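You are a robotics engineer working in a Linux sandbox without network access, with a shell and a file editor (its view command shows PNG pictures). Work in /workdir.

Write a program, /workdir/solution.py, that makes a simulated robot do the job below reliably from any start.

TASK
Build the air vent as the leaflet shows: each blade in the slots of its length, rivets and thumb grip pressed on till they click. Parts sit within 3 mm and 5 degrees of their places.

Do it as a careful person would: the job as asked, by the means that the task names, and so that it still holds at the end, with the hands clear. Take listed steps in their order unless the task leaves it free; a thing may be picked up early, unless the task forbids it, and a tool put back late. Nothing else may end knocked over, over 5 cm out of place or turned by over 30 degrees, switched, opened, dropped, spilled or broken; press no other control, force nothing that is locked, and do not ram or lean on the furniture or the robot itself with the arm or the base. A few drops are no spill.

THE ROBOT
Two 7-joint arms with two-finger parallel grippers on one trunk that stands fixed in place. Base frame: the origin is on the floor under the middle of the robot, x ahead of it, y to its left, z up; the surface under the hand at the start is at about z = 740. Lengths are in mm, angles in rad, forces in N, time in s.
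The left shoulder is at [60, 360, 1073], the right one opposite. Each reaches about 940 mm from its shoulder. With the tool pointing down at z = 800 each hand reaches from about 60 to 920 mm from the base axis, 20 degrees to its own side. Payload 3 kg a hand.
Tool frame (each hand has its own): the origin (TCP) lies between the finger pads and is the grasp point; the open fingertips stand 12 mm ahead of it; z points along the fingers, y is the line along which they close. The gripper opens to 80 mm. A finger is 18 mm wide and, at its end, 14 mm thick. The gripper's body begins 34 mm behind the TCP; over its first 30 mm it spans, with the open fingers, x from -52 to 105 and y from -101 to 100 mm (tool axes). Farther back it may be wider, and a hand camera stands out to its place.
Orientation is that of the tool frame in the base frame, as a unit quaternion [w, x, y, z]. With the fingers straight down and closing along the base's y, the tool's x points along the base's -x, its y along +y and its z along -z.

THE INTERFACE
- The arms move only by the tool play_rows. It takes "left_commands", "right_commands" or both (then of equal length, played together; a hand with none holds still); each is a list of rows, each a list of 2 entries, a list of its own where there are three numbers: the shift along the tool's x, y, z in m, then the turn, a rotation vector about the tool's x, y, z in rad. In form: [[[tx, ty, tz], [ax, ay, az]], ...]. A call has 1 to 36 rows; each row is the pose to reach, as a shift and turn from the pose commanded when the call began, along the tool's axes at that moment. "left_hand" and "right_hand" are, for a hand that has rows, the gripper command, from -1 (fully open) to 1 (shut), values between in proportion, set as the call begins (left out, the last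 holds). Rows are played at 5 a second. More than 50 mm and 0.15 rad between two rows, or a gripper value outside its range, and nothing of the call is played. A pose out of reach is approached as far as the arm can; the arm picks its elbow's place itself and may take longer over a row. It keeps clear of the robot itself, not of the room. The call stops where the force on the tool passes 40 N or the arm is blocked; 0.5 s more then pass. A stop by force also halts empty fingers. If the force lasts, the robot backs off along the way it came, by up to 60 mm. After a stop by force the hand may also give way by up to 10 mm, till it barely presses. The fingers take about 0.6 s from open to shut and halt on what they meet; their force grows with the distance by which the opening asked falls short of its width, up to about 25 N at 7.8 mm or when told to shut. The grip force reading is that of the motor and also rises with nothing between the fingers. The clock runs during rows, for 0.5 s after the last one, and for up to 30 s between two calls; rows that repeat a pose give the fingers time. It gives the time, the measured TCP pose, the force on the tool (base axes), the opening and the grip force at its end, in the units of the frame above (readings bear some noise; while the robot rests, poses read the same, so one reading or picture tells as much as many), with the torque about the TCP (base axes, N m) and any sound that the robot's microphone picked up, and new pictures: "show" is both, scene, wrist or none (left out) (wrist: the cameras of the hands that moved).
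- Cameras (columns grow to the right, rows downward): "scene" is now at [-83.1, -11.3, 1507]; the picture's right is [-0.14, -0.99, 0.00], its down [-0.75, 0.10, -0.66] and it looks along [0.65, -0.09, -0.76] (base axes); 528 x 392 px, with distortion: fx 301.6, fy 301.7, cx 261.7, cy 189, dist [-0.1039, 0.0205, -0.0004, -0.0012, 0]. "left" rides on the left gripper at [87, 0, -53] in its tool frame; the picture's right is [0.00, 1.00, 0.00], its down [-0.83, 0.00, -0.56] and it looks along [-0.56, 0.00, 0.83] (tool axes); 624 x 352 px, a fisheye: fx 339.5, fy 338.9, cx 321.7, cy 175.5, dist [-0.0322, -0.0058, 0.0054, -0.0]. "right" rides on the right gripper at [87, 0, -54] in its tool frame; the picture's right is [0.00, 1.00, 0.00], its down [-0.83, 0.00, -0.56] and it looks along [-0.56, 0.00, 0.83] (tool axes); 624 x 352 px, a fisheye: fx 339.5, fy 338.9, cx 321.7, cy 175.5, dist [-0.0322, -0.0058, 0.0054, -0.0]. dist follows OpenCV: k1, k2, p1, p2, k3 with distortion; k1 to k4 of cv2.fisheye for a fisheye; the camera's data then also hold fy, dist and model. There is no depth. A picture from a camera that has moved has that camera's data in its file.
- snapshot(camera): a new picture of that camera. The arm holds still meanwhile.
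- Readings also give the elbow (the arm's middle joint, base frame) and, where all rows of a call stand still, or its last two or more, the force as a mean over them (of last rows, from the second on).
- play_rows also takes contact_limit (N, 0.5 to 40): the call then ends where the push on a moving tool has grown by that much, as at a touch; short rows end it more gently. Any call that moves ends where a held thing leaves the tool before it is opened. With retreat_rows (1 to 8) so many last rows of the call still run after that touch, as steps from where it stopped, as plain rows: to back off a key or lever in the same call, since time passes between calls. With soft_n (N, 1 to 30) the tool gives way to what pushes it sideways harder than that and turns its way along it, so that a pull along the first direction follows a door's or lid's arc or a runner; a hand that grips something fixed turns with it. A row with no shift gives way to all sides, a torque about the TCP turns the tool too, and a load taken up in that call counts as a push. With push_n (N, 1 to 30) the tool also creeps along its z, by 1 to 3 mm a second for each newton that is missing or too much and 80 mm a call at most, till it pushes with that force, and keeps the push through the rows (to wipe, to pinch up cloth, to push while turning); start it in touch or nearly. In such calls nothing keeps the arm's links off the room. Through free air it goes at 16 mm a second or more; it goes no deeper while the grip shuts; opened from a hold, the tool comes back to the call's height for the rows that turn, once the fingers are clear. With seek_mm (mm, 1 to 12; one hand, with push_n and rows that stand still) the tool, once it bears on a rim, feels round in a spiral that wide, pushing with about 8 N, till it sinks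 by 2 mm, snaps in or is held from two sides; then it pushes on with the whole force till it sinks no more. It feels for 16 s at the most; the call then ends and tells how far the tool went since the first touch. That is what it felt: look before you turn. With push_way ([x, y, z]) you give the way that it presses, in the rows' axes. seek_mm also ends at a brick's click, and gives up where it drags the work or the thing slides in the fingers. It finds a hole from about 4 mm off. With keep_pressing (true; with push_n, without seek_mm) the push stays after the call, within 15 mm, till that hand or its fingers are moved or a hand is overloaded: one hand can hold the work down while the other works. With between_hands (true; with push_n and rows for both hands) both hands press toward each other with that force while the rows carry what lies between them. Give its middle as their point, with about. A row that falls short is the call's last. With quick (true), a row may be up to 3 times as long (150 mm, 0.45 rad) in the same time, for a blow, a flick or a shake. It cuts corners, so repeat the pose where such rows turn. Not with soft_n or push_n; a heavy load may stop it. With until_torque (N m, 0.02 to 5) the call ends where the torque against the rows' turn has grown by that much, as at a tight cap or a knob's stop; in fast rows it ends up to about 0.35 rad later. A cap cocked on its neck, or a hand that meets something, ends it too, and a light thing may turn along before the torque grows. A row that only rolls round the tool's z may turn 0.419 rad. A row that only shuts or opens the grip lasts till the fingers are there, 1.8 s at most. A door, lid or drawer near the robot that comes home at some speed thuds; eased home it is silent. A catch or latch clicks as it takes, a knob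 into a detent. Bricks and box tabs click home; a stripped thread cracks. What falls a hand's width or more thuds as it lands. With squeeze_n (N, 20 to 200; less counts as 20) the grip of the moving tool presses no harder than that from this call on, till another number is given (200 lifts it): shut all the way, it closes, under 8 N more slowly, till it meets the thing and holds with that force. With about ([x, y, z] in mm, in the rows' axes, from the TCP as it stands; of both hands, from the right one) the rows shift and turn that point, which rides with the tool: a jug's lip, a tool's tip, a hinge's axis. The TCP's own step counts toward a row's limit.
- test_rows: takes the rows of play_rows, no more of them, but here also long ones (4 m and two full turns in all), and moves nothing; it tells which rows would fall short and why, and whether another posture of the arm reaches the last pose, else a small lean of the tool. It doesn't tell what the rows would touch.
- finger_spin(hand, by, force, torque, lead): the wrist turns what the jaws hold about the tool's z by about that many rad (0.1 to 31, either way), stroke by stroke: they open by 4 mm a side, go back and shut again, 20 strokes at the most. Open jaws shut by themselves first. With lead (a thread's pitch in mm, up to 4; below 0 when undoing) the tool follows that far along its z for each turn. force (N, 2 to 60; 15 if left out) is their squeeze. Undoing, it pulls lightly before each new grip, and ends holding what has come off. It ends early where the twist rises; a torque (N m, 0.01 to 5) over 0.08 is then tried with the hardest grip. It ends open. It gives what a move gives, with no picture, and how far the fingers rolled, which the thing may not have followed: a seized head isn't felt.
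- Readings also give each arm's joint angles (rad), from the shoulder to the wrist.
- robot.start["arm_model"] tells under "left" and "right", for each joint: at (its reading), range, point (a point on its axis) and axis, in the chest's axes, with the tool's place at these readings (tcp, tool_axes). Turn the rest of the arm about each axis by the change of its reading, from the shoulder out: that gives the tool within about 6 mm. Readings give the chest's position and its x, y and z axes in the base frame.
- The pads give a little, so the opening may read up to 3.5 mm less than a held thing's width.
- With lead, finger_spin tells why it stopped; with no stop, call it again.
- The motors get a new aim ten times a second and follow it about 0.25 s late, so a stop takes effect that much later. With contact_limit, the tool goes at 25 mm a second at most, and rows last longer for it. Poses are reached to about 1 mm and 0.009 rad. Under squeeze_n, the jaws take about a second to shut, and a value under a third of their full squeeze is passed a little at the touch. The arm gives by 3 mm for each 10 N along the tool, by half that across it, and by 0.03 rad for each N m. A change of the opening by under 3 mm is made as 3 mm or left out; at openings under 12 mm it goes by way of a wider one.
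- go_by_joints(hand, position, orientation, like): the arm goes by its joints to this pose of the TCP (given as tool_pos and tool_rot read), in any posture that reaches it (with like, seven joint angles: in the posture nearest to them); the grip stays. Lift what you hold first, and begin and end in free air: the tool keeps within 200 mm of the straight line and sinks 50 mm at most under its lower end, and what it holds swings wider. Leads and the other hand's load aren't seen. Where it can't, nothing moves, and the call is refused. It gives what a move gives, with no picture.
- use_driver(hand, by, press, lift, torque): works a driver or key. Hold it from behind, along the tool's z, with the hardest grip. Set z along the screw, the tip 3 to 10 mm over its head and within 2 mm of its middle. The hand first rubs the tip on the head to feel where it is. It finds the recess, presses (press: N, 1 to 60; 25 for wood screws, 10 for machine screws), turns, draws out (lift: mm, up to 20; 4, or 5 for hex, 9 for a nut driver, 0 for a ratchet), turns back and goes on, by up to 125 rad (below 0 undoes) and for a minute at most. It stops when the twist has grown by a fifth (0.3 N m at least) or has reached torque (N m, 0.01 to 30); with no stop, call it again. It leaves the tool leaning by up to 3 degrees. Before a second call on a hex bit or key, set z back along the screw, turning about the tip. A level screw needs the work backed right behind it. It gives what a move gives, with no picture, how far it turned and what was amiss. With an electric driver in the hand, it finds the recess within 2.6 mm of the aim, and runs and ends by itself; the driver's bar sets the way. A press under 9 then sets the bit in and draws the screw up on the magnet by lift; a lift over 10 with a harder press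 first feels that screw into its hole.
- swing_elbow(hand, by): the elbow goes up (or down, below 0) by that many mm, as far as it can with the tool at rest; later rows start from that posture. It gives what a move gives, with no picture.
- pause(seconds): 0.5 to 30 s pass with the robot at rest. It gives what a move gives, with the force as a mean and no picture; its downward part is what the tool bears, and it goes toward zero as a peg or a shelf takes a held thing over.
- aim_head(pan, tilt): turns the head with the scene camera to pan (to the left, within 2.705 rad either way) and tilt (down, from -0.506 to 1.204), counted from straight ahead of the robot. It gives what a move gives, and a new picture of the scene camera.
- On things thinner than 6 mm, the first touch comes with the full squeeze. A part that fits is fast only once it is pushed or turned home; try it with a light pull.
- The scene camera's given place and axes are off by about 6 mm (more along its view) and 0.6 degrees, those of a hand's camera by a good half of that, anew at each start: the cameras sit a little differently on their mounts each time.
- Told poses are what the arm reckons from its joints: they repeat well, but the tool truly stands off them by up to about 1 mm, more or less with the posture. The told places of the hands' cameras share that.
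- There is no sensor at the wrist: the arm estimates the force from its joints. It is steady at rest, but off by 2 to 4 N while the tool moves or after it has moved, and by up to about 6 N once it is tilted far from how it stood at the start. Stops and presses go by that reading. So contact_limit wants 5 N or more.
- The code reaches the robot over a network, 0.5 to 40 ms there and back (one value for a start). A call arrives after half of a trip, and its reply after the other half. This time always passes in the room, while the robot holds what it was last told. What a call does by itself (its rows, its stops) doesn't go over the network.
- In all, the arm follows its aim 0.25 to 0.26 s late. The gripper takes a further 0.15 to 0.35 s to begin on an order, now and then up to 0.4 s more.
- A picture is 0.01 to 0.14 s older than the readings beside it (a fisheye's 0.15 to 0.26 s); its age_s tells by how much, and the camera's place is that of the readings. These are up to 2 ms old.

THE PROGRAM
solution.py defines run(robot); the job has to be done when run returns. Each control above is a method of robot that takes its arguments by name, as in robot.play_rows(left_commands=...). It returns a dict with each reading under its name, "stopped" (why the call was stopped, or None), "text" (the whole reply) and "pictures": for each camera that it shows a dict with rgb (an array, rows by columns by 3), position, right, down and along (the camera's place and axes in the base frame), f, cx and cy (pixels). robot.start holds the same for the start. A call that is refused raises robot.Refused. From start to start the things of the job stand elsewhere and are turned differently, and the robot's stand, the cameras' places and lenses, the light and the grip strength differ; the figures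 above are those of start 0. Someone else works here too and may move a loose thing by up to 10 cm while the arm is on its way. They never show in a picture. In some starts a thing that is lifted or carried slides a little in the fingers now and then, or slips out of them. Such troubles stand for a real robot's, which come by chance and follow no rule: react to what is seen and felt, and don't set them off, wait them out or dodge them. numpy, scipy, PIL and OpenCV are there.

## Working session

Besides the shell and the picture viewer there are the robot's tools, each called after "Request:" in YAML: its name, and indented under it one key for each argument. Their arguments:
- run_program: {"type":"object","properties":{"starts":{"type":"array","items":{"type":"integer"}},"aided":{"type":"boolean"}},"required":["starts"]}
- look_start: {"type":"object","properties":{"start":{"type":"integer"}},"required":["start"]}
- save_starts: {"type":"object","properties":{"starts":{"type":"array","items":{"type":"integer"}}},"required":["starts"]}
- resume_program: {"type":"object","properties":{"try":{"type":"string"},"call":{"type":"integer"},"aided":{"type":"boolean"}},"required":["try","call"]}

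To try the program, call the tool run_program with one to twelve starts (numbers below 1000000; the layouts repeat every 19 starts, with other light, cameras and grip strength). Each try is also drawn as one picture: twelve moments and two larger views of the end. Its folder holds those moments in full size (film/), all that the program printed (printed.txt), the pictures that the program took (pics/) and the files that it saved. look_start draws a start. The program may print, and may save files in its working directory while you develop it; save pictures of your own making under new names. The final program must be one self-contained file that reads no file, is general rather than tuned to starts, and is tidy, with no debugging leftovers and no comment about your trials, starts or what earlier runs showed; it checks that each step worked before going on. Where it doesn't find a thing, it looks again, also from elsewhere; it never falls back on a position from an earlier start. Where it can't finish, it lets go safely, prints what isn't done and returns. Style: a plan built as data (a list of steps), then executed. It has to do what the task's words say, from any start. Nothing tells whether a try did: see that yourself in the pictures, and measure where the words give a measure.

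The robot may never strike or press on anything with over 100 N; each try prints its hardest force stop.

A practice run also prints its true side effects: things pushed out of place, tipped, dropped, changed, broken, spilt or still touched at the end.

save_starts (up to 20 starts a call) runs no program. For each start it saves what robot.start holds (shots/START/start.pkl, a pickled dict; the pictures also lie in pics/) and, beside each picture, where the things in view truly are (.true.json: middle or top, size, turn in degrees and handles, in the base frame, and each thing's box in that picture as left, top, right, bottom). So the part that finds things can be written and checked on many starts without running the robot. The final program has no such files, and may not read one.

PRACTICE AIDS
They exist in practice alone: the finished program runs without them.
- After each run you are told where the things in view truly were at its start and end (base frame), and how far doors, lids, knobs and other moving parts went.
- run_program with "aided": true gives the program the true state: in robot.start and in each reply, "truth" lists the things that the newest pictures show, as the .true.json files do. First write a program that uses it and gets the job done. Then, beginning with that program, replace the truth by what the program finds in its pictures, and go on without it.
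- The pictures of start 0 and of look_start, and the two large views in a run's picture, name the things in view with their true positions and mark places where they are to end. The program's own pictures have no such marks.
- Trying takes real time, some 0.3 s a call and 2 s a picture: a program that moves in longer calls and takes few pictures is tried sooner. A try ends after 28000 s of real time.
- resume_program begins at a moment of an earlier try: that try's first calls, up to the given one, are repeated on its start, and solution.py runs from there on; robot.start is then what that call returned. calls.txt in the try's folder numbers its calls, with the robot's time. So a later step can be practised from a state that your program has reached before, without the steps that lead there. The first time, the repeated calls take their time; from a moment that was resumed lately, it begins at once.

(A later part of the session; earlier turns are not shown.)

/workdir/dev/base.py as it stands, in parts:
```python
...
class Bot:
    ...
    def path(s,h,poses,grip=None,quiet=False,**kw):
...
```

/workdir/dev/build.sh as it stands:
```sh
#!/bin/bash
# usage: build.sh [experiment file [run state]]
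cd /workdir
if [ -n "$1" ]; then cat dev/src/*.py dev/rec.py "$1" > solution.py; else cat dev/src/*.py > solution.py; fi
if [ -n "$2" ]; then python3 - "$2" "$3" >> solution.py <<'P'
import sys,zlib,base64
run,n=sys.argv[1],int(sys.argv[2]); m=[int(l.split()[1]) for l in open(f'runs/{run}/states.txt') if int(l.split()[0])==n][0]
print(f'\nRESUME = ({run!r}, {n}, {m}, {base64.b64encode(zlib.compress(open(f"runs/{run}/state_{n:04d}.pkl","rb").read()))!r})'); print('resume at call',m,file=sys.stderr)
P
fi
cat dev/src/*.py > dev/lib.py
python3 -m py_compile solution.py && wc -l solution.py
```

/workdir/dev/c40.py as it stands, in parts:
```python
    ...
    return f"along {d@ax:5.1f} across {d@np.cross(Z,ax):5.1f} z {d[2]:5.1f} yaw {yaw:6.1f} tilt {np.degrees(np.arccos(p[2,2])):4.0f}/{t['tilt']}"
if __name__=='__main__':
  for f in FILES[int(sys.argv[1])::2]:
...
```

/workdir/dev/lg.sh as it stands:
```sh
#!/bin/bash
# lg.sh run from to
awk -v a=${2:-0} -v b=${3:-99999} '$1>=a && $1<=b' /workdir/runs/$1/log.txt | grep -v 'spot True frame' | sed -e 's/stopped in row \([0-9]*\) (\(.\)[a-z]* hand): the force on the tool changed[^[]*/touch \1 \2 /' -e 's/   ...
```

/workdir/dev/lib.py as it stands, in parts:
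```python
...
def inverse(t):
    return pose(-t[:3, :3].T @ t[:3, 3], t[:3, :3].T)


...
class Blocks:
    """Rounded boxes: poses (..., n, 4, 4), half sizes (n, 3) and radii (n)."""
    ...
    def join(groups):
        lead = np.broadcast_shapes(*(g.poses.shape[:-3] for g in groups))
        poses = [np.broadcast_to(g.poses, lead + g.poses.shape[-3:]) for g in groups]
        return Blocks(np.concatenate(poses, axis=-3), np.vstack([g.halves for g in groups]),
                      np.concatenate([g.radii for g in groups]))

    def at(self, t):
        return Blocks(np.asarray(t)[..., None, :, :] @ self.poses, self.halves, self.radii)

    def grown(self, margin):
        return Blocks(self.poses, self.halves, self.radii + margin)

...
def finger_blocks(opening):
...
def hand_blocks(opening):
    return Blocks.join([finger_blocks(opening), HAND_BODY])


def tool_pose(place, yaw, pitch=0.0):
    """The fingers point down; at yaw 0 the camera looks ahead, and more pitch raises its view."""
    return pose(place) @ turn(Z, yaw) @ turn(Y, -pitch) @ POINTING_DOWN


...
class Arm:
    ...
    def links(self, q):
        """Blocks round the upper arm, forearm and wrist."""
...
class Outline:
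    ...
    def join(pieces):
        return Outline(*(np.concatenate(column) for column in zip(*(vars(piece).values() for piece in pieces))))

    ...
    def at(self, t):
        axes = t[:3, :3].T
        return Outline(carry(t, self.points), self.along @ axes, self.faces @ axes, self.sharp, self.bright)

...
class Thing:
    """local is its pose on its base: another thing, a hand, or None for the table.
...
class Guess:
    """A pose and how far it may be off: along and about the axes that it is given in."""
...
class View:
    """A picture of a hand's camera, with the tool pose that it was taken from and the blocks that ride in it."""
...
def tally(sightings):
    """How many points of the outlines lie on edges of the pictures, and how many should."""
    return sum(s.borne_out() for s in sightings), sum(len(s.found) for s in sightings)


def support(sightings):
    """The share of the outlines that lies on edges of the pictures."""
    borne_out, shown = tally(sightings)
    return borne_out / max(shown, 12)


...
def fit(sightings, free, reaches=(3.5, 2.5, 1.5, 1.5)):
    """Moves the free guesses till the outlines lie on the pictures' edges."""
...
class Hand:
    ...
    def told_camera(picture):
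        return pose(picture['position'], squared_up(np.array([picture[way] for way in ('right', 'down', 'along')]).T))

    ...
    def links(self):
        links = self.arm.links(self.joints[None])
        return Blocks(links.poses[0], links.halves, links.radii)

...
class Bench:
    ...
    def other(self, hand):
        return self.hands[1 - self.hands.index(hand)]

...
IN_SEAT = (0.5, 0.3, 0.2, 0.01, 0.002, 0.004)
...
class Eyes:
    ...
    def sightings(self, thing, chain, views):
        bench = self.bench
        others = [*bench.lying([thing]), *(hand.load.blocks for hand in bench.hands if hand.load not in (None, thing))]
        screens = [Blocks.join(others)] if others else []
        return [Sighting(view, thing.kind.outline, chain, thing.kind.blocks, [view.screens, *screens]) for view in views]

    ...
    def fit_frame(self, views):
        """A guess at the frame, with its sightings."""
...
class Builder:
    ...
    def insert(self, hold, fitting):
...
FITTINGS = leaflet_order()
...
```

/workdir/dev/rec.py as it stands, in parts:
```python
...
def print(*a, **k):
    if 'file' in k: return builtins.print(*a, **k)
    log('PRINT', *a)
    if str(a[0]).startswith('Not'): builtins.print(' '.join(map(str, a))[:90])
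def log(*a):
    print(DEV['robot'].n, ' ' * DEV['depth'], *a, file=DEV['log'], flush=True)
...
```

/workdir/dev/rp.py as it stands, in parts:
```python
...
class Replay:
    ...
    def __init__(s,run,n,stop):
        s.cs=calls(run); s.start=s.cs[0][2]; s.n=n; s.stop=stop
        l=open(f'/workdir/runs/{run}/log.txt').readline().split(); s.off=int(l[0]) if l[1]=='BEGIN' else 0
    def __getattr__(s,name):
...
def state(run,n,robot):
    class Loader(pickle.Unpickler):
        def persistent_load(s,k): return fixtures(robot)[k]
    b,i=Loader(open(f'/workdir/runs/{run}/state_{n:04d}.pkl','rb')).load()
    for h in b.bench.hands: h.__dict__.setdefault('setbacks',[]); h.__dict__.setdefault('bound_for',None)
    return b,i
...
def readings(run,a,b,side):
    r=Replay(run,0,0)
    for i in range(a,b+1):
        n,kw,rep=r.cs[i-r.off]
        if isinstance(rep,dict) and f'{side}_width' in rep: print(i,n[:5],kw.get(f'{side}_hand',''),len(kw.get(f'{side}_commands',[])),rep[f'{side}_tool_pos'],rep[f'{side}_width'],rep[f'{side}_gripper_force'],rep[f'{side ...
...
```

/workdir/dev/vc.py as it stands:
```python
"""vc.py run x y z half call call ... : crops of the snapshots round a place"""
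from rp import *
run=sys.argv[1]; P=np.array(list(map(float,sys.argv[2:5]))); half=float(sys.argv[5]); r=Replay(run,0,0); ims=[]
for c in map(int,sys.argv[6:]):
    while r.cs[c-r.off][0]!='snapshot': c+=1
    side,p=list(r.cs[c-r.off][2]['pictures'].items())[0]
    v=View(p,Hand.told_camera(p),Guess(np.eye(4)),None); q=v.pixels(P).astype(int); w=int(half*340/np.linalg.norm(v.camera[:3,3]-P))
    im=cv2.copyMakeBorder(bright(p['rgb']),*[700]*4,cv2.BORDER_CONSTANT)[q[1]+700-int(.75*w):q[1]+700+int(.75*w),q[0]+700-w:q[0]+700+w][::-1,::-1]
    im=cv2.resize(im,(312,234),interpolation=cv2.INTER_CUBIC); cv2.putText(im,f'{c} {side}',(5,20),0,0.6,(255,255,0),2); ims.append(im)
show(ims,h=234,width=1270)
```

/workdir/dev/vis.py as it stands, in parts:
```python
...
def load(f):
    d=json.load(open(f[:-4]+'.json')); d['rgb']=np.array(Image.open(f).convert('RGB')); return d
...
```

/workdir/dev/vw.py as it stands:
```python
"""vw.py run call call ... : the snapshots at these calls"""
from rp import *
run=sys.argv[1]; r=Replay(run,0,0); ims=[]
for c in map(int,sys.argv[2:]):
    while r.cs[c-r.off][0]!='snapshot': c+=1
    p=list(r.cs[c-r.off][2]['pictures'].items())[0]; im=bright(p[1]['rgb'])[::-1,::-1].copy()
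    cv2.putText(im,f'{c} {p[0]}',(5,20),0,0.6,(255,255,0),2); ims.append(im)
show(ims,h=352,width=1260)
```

View /workdir/pics/a.png

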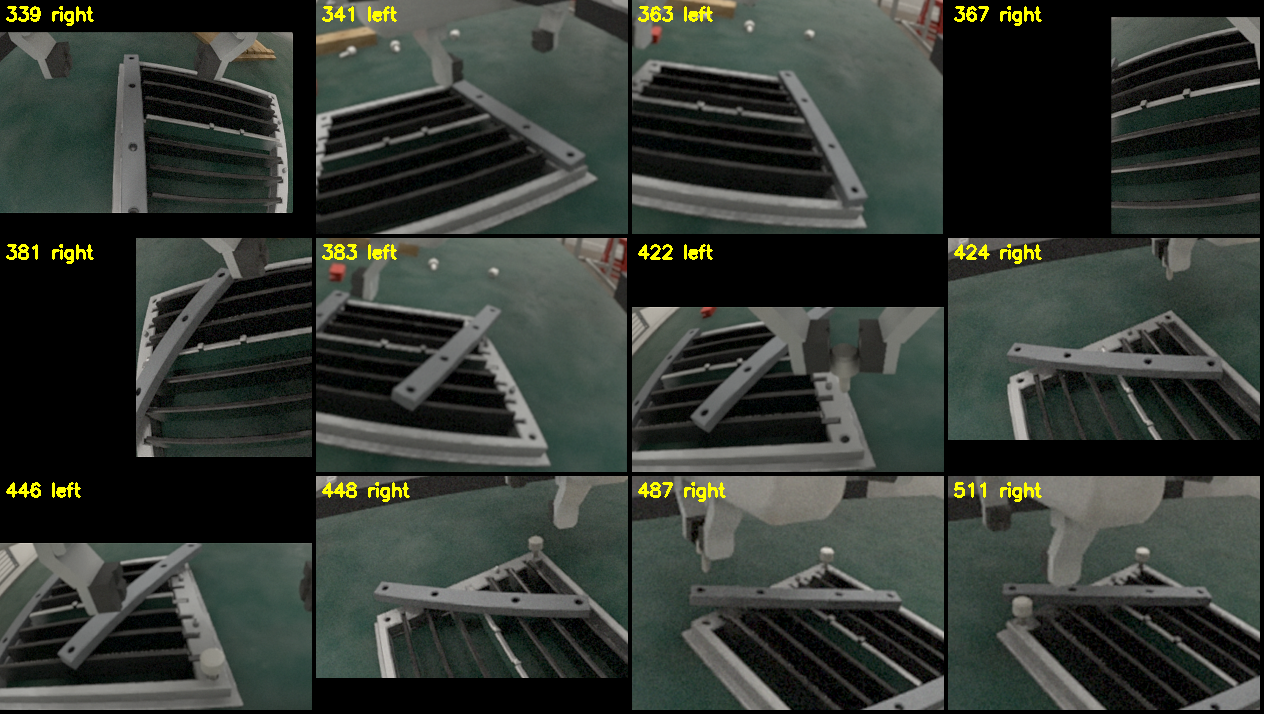

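```bash
cd /workdir/dev && python3 vc.py 024_start128 630 -20 760 130 361 363 367 369 373 375 381 383 && python3 -c "
from rp import *
readings('024_start128',355,383,'right'); print(); readings('024_start128',355,364,'left')
r=Replay('024_start128',0,0)
for i in range(364,381): print(i,r.cs[i][0],r.cs[i][2].get('heard'),r.cs[i][2].get('stopped'), r.cs[i][2].get('left_ft_force'))
"
```

```text
355 play_  9 [840.8, -389.1, 801.6] 14.8 29.0 [0.2, 0.7, -1.6] 605.8
356 go_by  0 [840.6, -388.9, 801.9] 14.8 29.4 [0.2, -0.1, -1.8] 609.1
357 go_by  0 [780.3, -386.9, 901.7] 14.8 29.2 [-1.3, 0.3, -0.5] 611.2
358 go_by  0 [718.1, -6.1, 820.5] 14.8 28.9 [-0.4, 0.6, -1.3] 613.5
359 go_by  0 [717.7, -6.3, 820.7] 14.8 28.6 [-1.1, 0.3, -0.5] 616.2
360 pause  0 [717.7, -6.3, 820.6] 14.8 29.5 [-1.1, 0.2, -0.5] 617.5
362 pause  0 [717.6, -6.2, 820.6] 14.8 29.4 [-1.1, 0.3, -0.6] 618.8
364 play_  1 [717.6, -6.3, 820.6] 14.8 28.5 [-1.1, 0.3, -0.5] 621.3
365 play_  20 [717.3, -5.8, 782.1] 14.8 29.7 [0.1, 1.3, 0.2] 625.8
366 pause  0 [717.4, -5.9, 782.2] 14.8 28.7 [0.0, 1.1, 0.1] 627.1
368 pause  0 [717.4, -5.9, 782.2] 14.8 29.4 [0.1, 1.1, 0.1] 628.4
370 play_  1 [717.4, -5.9, 782.2] 14.8 29.0 [0.2, 1.1, 0.0] 630.8
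371 play_  18 [717.6, -6.0, 774.2] 14.8 28.8 [-1.8, -0.4, 2.4] 635.0
372 pause  0 [717.7, -6.0, 774.2] 14.8 28.9 [-1.9, -0.5, 2.4] 636.3
374 pause  0 [717.7, -6.0, 774.2] 14.8 28.5 [-1.7, -0.2, 2.4] 637.6
376 play_ 0.5225 1 [717.5, -6.0, 774.3] 18.9 0.0 [-1.2, 0.2, -1.4] 640.8
377 play_  1 [717.6, -5.7, 774.2] 19.1 0.2 [-2.3, -0.1, 1.5] 641.5
378 play_  9 [717.9, -6.5, 817.2] 18.9 0.0 [-1.6, 2.4, -1.6] 643.8
379 play_ -1.0 1 [718.0, -6.6, 817.3] 80.0 0.1 [-1.7, 2.3, -1.5] 645.3
380 pause  0 [718.0, -6.5, 817.3] 80.0 0.1 [-1.7, 2.5, -1.5] 646.6
382 pause  0 [718.0, -6.6, 817.3] 80.0 0.0 [-1.7, 2.4, -1.6] 648.0

355 play_  0 [606.4, 103.5, 899.9] 80.0 0.1 [-0.4, -0.5, 0.0] 605.8
356 go_by  0 [429.6, 360.7, 1220.7] 80.0 0.1 [-0.7, 0.3, 0.0] 609.1
357 go_by  0 [430.1, 360.2, 1220.6] 80.0 0.1 [-0.4, 0.6, 0.7] 611.2
358 go_by  0 [430.0, 360.6, 1220.6] 80.0 0.1 [-1.1, 0.2, 0.5] 613.5
359 go_by  0 [668.3, 118.9, 899.3] 80.0 0.1 [-1.1, 0.6, 1.2] 616.2
360 pause  0 [668.3, 119.1, 899.6] 80.0 0.0 [-1.1, 0.5, 1.2] 617.5
362 pause  0 [668.3, 119.1, 899.6] 80.0 0.0 [-1.1, 0.5, 1.4] 618.8
364 play_  0 [668.3, 119.1, 899.6] 80.0 0.0 [-1.0, 0.3, 1.2] 621.3
364 play_rows None None [-1.0, 0.3, 1.2]
365 play_rows None None [-1.1, 0.2, 1.3]
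366 pause None None [-1.0, 0.5, 1.3]
367 snapshot None None None
368 pause None None [-1.1, 0.5, 1.3]
369 snapshot None None None
370 play_rows None None [-1.1, 0.4, 1.4]
371 play_rows None None [-0.9, 0.4, 1.3]
372 pause None None [-1.1, 0.4, 1.2]
373 snapshot None None None
374 pause None None [-0.9, 0.4, 1.4]
375 snapshot None None None
376 play_rows None None [-1.0, 0.4, 1.3]
377 play_rows None None [-1.2, 0.3, 1.4]
378 play_rows None None [-1.0, 0.3, 1.4]
379 play_rows None None [-1.1, 0.5, 1.5]
380 pause None None [-0.9, 0.4, 1.4]
```

View /workdir/pics/a.png

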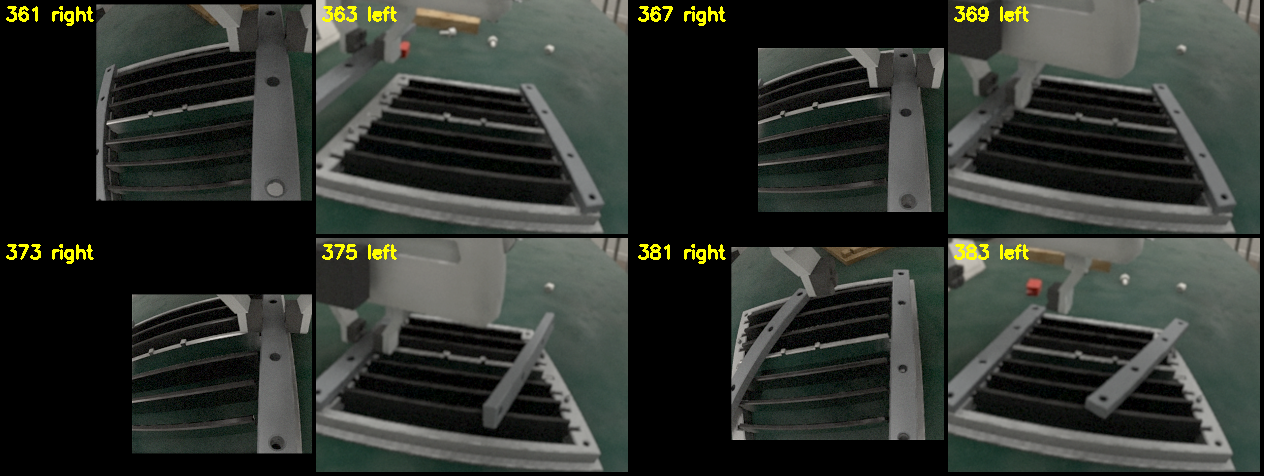

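```bash
cd /workdir && dev/lg.sh 024_start126 625 720 190; grep -n "rivet" runs/024_start126/log.txt | head -2 | cut -c1-600; cd dev; python3 -c "
from rp import *
readings('024_start126',644,649,'left')"
```

```text
625 spot True rivet@(787.5,-388.3,746.5 64.4) 0.94/96
630 hand_over right cost 0.0 w5.4 (460.0,-200.0,805.0 -90.0) tilt 0.79 left cost 0.0 w13 (0.0,0.0,9.6 180.0) tilt 0.00
635 gauge_load (459.3,-182.7,808.9 -90.0) slip [ 0.1 0. 0.6 -0. 12.2 0. ] 0.95/42
639 gauge_load (459.0,-182.8,808.7 -90.0) slip [ 0.2 0. 0.6 -0. 33.8 0.2] 0.97/96
646 insert left cost 0.1 w13 (631.4,9.3,778.6 96.8) tilt 0.00 rivet at the narrow end of the second keeper rail
647 >> go_by_joints stopped (left hand): the held thing left the tool; the commanded pose is now the measured one [[2.6, 1.2, -1.3], [0.8, -1.8, -1.1]]
647 TROUBLE in insert the rivet is no longer held
647 PRINT Trouble: the rivet is no longer held.
647 recover
648 PRINT The rivet has left the fingers.
663 rummage False rivet@(583.7,-77.0,746.5 0.0) tilt 90 0.27/294 0.29/274 0.29/346
663 locate rivet@(583.7,-77.0,746.5 0.0)
669 spot False rivet@(583.7,-77.0,746.5 0.0) 0.01/189
695 TROUBLE in locate there is no place to look from
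695 PRINT Trouble: there is no place to look from.
695 recover
709 rummage False rivet@(1003.5,-844.0,746.5 -150.0) tilt 90 0.42/248 0.36/296 0.29/184
709 locate rivet@(1003.5,-844.0,746.5 -150.0)
709 TROUBLE in locate there is no place to look from
709 PRINT Trouble: there is no place to look from.
709 recover
6:39  survey frame@(562.5,68.7,754.0 3.9); leaflet@(799.7,46.0,747.2 2.9); leaflet@(760.8,-845.2,744.8 -0.1); blade rack@(626.0,316.0,740.0 73.5); rivet stand@(681.0,-269.0,740.0 0.0); keeper rail@(726.0,-9.0,744.5 95.4); keeper rail@(601.0,-99.0,744.5 13.0); thumb grip@(728.5,-169.0,746.5 135.0); rivet@(766.0,-136.5,746.5 180.0); rivet@(563.5,-219.0,746.5 90.0); rivet@(788.5,-389.0,746.5 60.0); rivet@(523.5,-274.0,746.5 30.0)(array([ 246., -979.]), array([1015.,  620.]))
157:403  locate rivet@(766.0,-136.5,746.5 180.0)
644 play_  0 [459.2, -176.3, 815.8] 11.7 29.0 [-0.3, -0.3, 0.6] 1211.2
645 play_  0 [459.2, -176.3, 815.8] 11.7 28.6 [-0.3, -0.3, 0.6] 1214.1
646 pause  0 [459.2, -176.3, 815.8] 11.7 28.9 [-0.3, -0.3, 0.6] 1215.1
647 go_by  0 [586.3, -72.3, 827.1] 0.0 22.7 [2.6, 1.2, -1.3] 1217.9
648 pause  0 [583.7, -75.1, 827.5] 0.0 22.5 [1.1, 1.1, -1.7] 1219.0
649 pause  0 [583.6, -75.2, 827.4] 0.0 22.5 [1.1, 1.0, -1.7] 1220.0
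```

View /workdir/runs/024_start126/film.png

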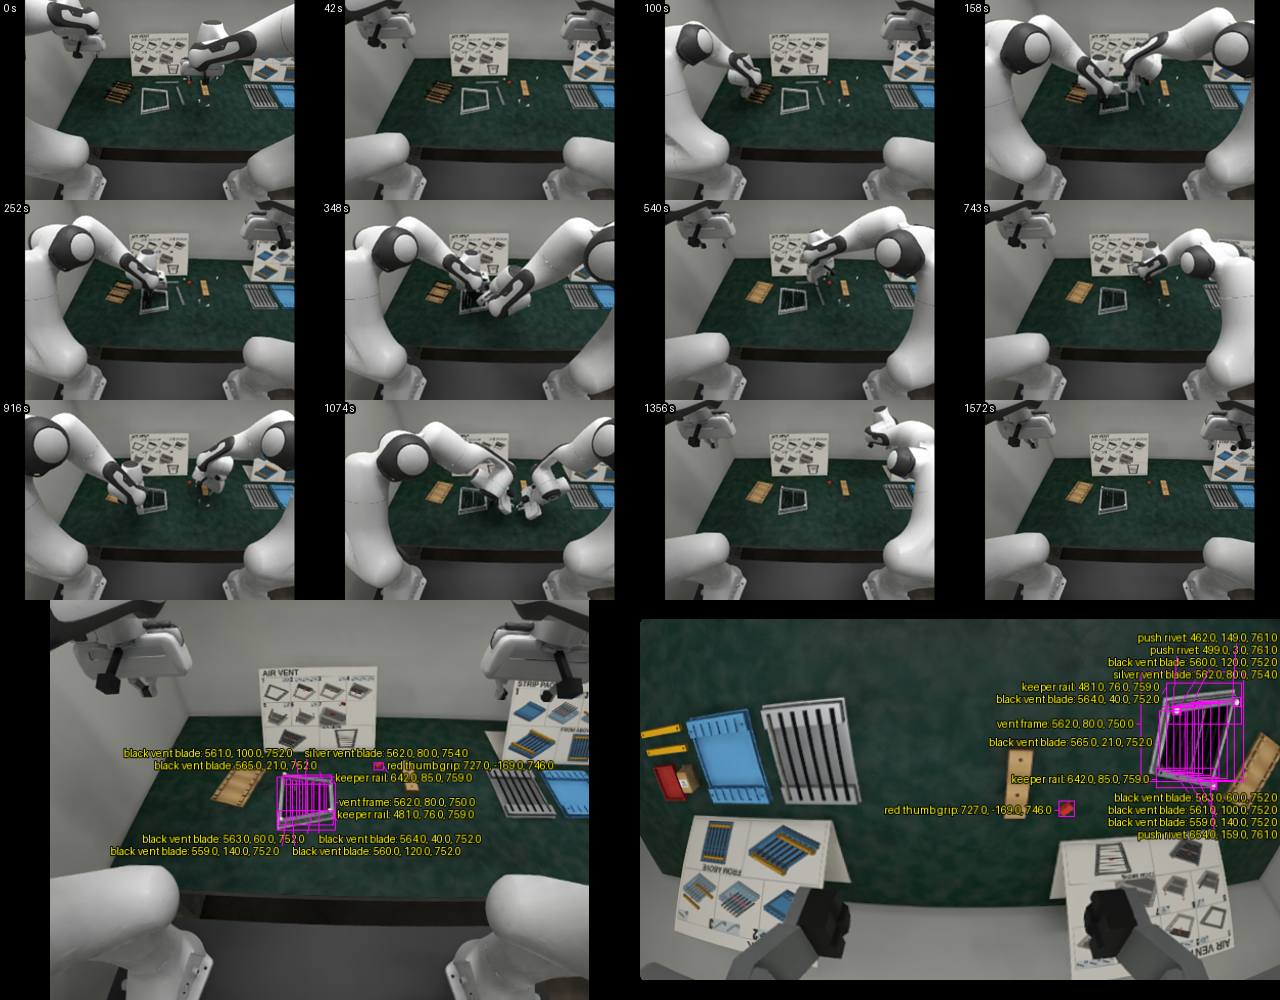

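```bash
cd /workdir/dev && python3 vw.py 024_start126 650 654 657 661 671 675 && ls ../runs/024_start126 | grep -v state_ && ls ../runs/024_start126/film && grep -i rivet ../runs/024_start126/*.json 2>/dev/null | head -5 | cut -c1-300
```

```text
calls.pkl
calls.txt
film
film.png
log.txt
pics
printed.txt
solution.py
states.txt
00_0s.png
01_42s.png
02_100s.png
03_158s.png
04_252s.png
05_348s.png
06_540s.png
07_743s.png
08_916s.png
09_1074s.png
10_1356s.png
11_1572s.png
```

View /workdir/pics/a.png

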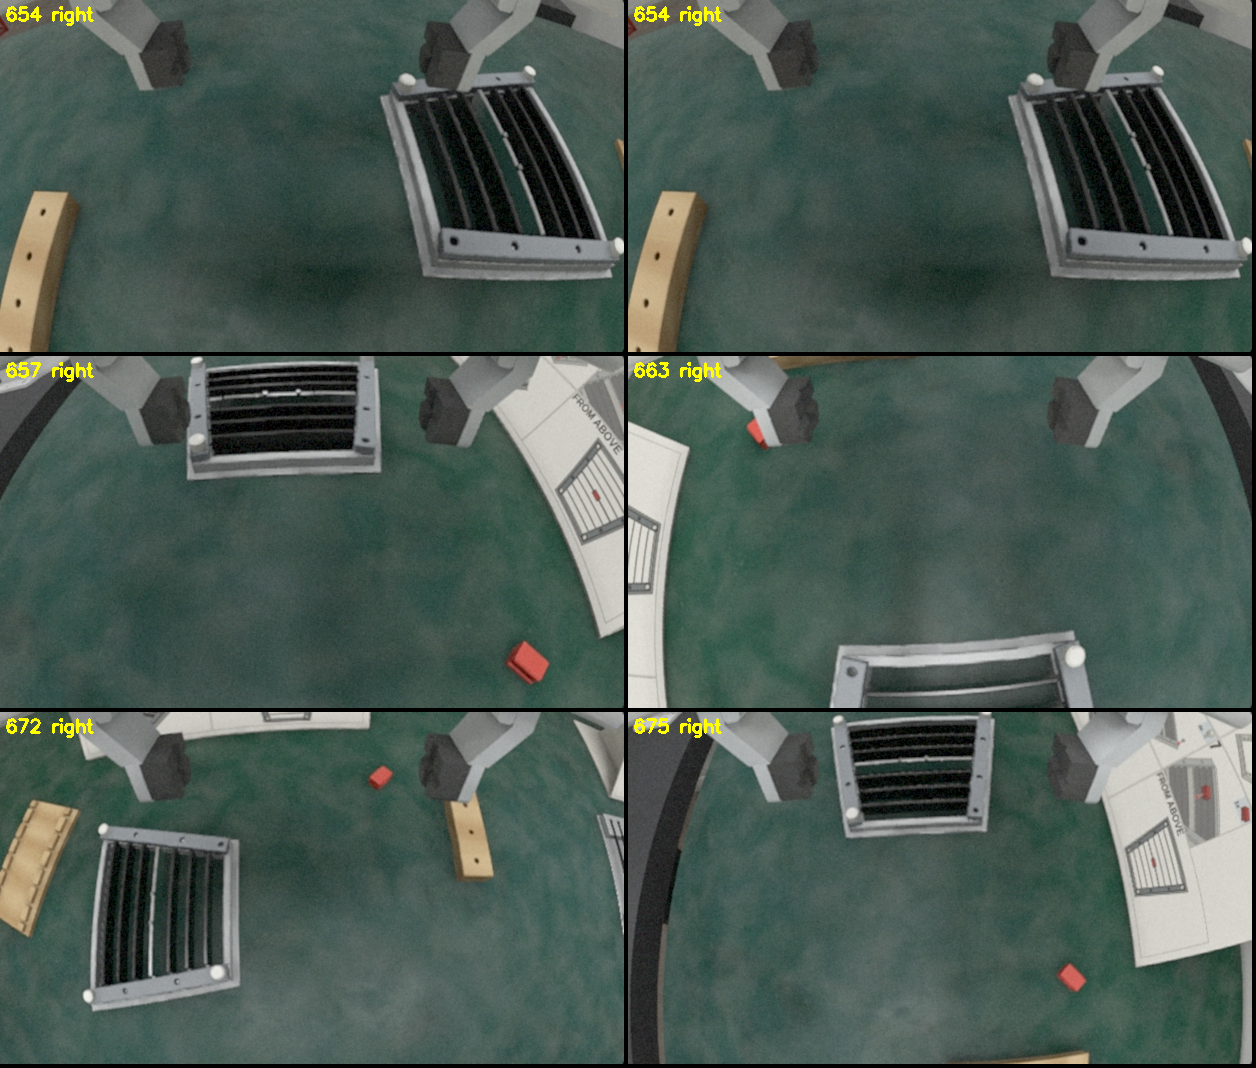

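```bash
cd /workdir/dev && python3 -c "
from rp import *
r=Replay('024_start126',0,0); print([i for i in range(676,700) if r.cs[i][0]=='snapshot'])" && python3 vw.py 024_start126 $(python3 -c "
from rp import *
r=Replay('024_start126',0,0); print(*[i for i in range(676,696) if r.cs[i][0]=='snapshot'])")
```

```text
[679, 682, 685, 689, 692, 695]
```

View /workdir/pics/a.png

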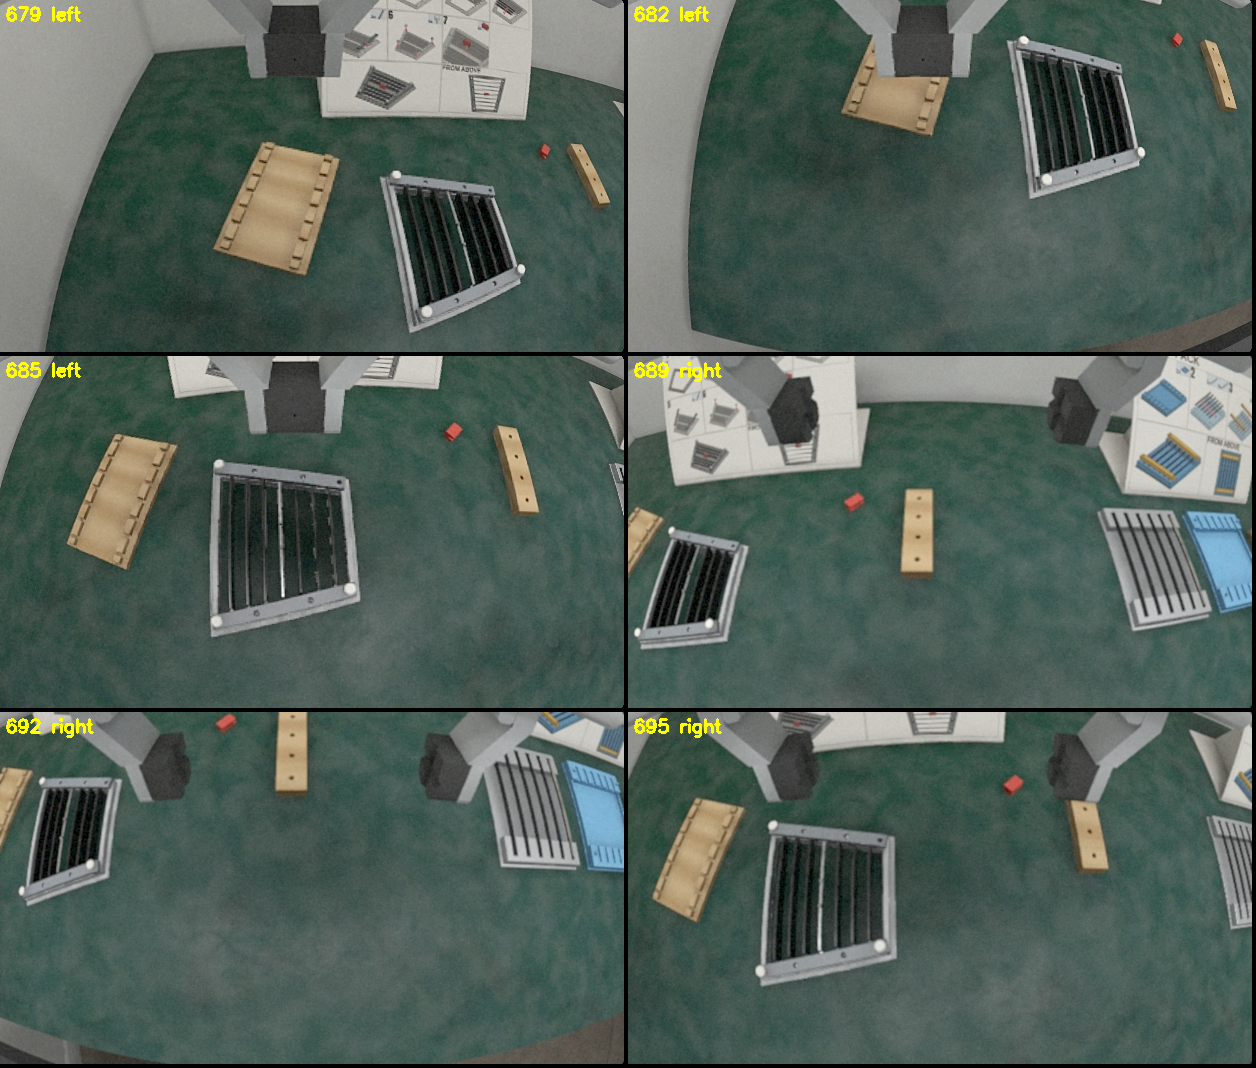

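```bash
cd /workdir && for r in 021_start36 022_start68 022_start45; do echo == $r; n=$(grep -m1 -E "left the (tool|fingers)|no longer" runs/$r/log.txt | cut -d' ' -f1); dev/lg.sh $r $((n-8)) $((n+40)) 170 | head -14; done; cd dev; python3 -c "
from rp import *
r=Replay('024_start126',0,0)
for i in range(644,660): print(i,r.cs[i][0],r.cs[i][2].get('heard'),r.cs[i][2].get('time_s'))
print(r.cs[647][1])"
```

```text
== 021_start36
569 spot True rivet@(787.9,-278.6,746.5 -4.9) 0.99/79
574 put_down right cost 4.2 w13 (360.0,-50.0,755.6 -135.0) tilt 0.00
576 >> go_by_joints stopped (right hand): the held thing left the tool; the commanded pose is now the measured one [[0.9, -0.8, 0.6], [0.3, -0.9, 0.4]]
576 TROUBLE in put_down the right hand was stopped: stopped (right hand): the held thing left the tool; the commanded pose is now the measured one
576 PRINT Trouble: the right hand was stopped: stopped (right hand): the held thing left the tool; the commanded pose is now the measured one.
576 recover
578 PRINT The rivet has left the fingers.
578 locate rivet@(749.4,-281.8,746.5 0.0)
587 spot True rivet@(753.2,-292.1,745.0 13.8) 0.10/188 0.73/181
587 pick right cost 3.7 w5.4 (753.2,-292.1,765.4 -121.2) tilt 0.00 rivet@(753.2,-292.1,745.0 13.8)
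592 spot True rivet@(753.9,-293.3,745.0 18.0) 0.92/96
597 hand_over right cost 0.0 w5.4 (360.0,-250.0,920.0 180.0) tilt 1.57 left cost 0.0 w13 (0.0,0.0,9.6 -0.0) tilt 0.00
602 gauge_load (359.6,-229.2,919.3 -90.2) slip [-0.5 -0. -0. 0.3 -3.6 0. ] 0.81/51
606 gauge_load (359.9,-229.2,919.4 90.0) slip [-0.5 -0. -0. 0.2 21.5 0. ] 0.84/109
== 022_start68
458 gauge_load (510.2,-184.5,811.0 -89.9) slip [-0.5 -0. 0.1 0. 20.6 0.1] 0.91/103
465 insert left cost 0.0 w13 (593.6,93.2,779.5 110.0) tilt 0.20 rivet at the narrow end of the first keeper rail
466 >> go_by_joints stopped (left hand): the held thing left the tool; the commanded pose is now the measured one [[0.2, 2.5, -1.2], [0.2, -0.4, 1.3]]
466 TROUBLE in insert the left hand was stopped: stopped (left hand): the held thing left the tool; the commanded pose is now the measured one
466 PRINT Trouble: the left hand was stopped: stopped (left hand): the held thing left the tool; the commanded pose is now the measured one.
466 recover
467 PRINT The rivet has left the fingers.
468 locate rivet@(555.8,-101.5,746.5 0.0)
476 spot True rivet@(563.7,-85.1,745.0 43.9) 0.25/173 0.76/184
476 pick right cost 3.7 w5.4 (563.7,-85.1,765.4 -91.1) tilt 0.00 rivet@(563.7,-85.1,745.0 43.9)
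479 spot True rivet@(563.8,-85.4,745.0 34.5) 0.87/97
484 hand_over right cost 0.0 w5.4 (610.0,-200.0,920.0 180.0) tilt 1.57 left cost 0.0 w13 (0.0,0.0,9.6 -0.0) tilt 0.00
490 gauge_load (610.2,-179.0,918.6 105.7) slip [-0.9 -0. 0.3 0.2 9.7 -0. ] 0.67/53
494 gauge_load (609.4,-179.1,918.8 98.4) slip [-0.8 -0. 0.2 0.2 19.3 -0. ] 0.69/112
== 022_start45
286 insert left cost 0.1 w16 (538.7,-34.9,775.9 90.0) tilt 0.00 first keeper rail
292 gauge_seat right (459.7,-18.8,755.1 168.5) slip [-0.2 -0.1 2.1 0. 8. -0.4] 0.77/391
294 >> play_rows stopped in row 17 (left hand): the held thing left the tool; the commanded pose is now the measured one [[0.1, 0.8, -0.6], [-1.5, 0.3, 1.1]]
299 gauge_seat right (459.2,-19.0,754.9 168.6) slip [ 0.8 0.2 -1.3 0.5 9.6 -0.9] 0.50/303
304 gauge_seat right (459.0,-18.8,754.8 168.6) slip [ 0. -0. -0.1 0.3 -0. 0.3] 0.91/359
309 gauge_seat right (459.2,-18.9,754.7 168.6) slip [ 0.1 -0.1 -0. 0.7 1.4 0.7] 0.89/440
311 TROUBLE in lower the keeper rail is no longer held
311 PRINT Trouble: the keeper rail is no longer held.
311 recover
312 PRINT The keeper rail has left the fingers.
313 locate keeper rail@(539.0,-35.2,744.5 0.0)
320 spot False keeper rail@(539.0,-35.2,744.5 0.0) 0.01/365
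644 play_rows None 1211.2
645 play_rows None 1214.1
646 pause None 1215.1
647 go_by_joints None 1217.9
648 pause None 1219.0
649 pause None 1220.0
650 go_by_joints None 1223.0
651 go_by_joints None 1225.9
652 play_rows None 1227.4
653 pause None 1228.8
654 snapshot None None
655 go_by_joints None 1231.8
656 pause None 1233.1
657 snapshot None None
658 go_by_joints None 1236.3
659 pause None 1237.6
{'hand': 'left', 'position': [631.3583188283561, 9.277980087654399, 823.5999999999999], 'orientation': [4.5790817639642766e-17, 0.6639006300067575, 0.7478208030515269, -4.065218907448435e-17], 'like': [0.3432366668293106, 0.7109691191137908, 0.230432389057906, 1.716601933997161, -0.22303962239727296, 0.7396972925459713, -0.7666590033298231]}
```

```bash
cd /workdir && cat dev/src/*.py > /tmp/lib.py && cat > dev/e8.py <<'E'


def run(robot):
    def tell(rep):
        print([(t['name'], np.round(t['centre']).tolist()) for t in rep.get('truth', []) if 'push rivet' in t['name'] and t['centre'][2] < 755])
    tell(robot.start)
    for pan, tilt in ((0, 0.9), (0.5, 0.9), (-0.5, 0.9), (0, 1.2), (-0.9, 1.2), (0.9, 1.2)):
        tell(robot.aim_head(pan=pan, tilt=tilt))
    for side, sign in (('left', 1), ('right', -1)):
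        for p, yaw, pitch in (((430, 360 * sign, 1220), 0, 0), ((800, 420 if sign > 0 else -330, 950), -1.0 * sign, 0.2), ((860, 420 if sign > 0 else -330, 900), -1.4 * sign, 0.4)):
            goal = tool_pose(p, yaw, pitch); x, y, z, w = Rotation.from_matrix(goal[:3, :3]).as_quat().tolist()
            try: robot.go_by_joints(hand=side, position=list(p), orientation=[w, x, y, z])
            except robot.Refused as e: print('refused', p); continue
            robot.pause(seconds=0.8); tell(robot.snapshot(camera=side))
E
cat /tmp/lib.py dev/e8.py > solution.py
```

```text
(no output)
```

Request:
resume_program:
  try: "024_start126"
  call: 647
  aided: true

```text
start 126: the program ran to its end; ended at 1251 s after 24 calls; force stops 0; side effects: none; picture: runs/025_start126/film.png
truly, at the start (base frame, mm): vent frame middle [563.0, 69.0, 750.0], turned 4.0 degrees; black vent blade middle [653.0, 309.0, 758.0], turned -106.0 degrees; black vent blade middle [578.0, 331.0, 758.0], turned -106.0 degrees; black vent blade middle [703.0, 295.0, 758.0], turned -106.0 degrees; silver vent blade middle [628.0, 317.0, 760.0], turned -106.0 degrees; black vent blade middle [553.0, 338.0, 758.0], turned -106.0 degrees; black vent blade middle [678.0, 302.0, 758.0], turned -106.0 degrees; black vent blade middle [603.0, 324.0, 758.0], turned -106.0 degrees; keeper rail middle [602.0, -98.0, 744.0], turned -77.0 degrees; keeper rail middle [727.0, -11.0, 744.0], turned -177.0 degrees; push rivet middle [519.0, -266.0, 746.0], turned 113.0 degrees; push rivet middle [555.0, -220.0, 746.0], turned 178.0 degrees; push rivet middle [765.0, -143.0, 746.0], turned -94.0 degrees; push rivet middle [781.0, -385.0, 746.0], turned 154.0 degrees; red thumb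 grip middle [727.0, -169.0, 746.0], turned 135.0 degrees; rivet stand middle [670.0, -270.0, 750.0], turned -90.0 degrees
truly, at the end (base frame, mm): vent frame middle [562.0, 80.0, 750.0], turned 3.0 degrees; black vent blade middle [565.0, 21.0, 752.0], turned -177.0 degrees; black vent blade middle [564.0, 40.0, 752.0], turned -177.0 degrees; black vent blade middle [563.0, 60.0, 752.0], turned -177.0 degrees; silver vent blade middle [562.0, 80.0, 754.0], turned -177.0 degrees; black vent blade middle [561.0, 100.0, 752.0], turned -177.0 degrees; black vent blade middle [560.0, 120.0, 752.0], turned 3.0 degrees; black vent blade middle [559.0, 140.0, 752.0], turned 3.0 degrees; keeper rail middle [481.0, 76.0, 759.0], turned 14.0 degrees; keeper rail middle [642.0, 85.0, 759.0], turned 171.0 degrees; push rivet middle [654.0, 159.0, 761.0], turned -65.0 degrees; push rivet middle [499.0, 3.0, 761.0], turned -90.0 degrees; push rivet middle [462.0, 149.0, 761.0], turned -28.0 degrees; red thumb grip middle [727.0, -169.0, 746.0], turned 135.0 degrees; rivet stand middle [670.0, -270.0, 750.0], turned -90.0 degrees; blade rack middle [628.0, 317.0, 748.0], turned -106.0 degrees
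[('push rivet', [574.0, -95.0, 748.0])]
[('push rivet', [574.0, -95.0, 725.0])]
[('push rivet', [570.0, -96.0, 718.0])]
[('push rivet', [564.0, -99.0, 718.0])]
[('push rivet', [560.0, -100.0, 718.0])]
[('push rivet', [555.0, -102.0, 718.0])]
[('push rivet', [548.0, -105.0, 718.0])]
[]
[]
[]
[]
[]
[]
```

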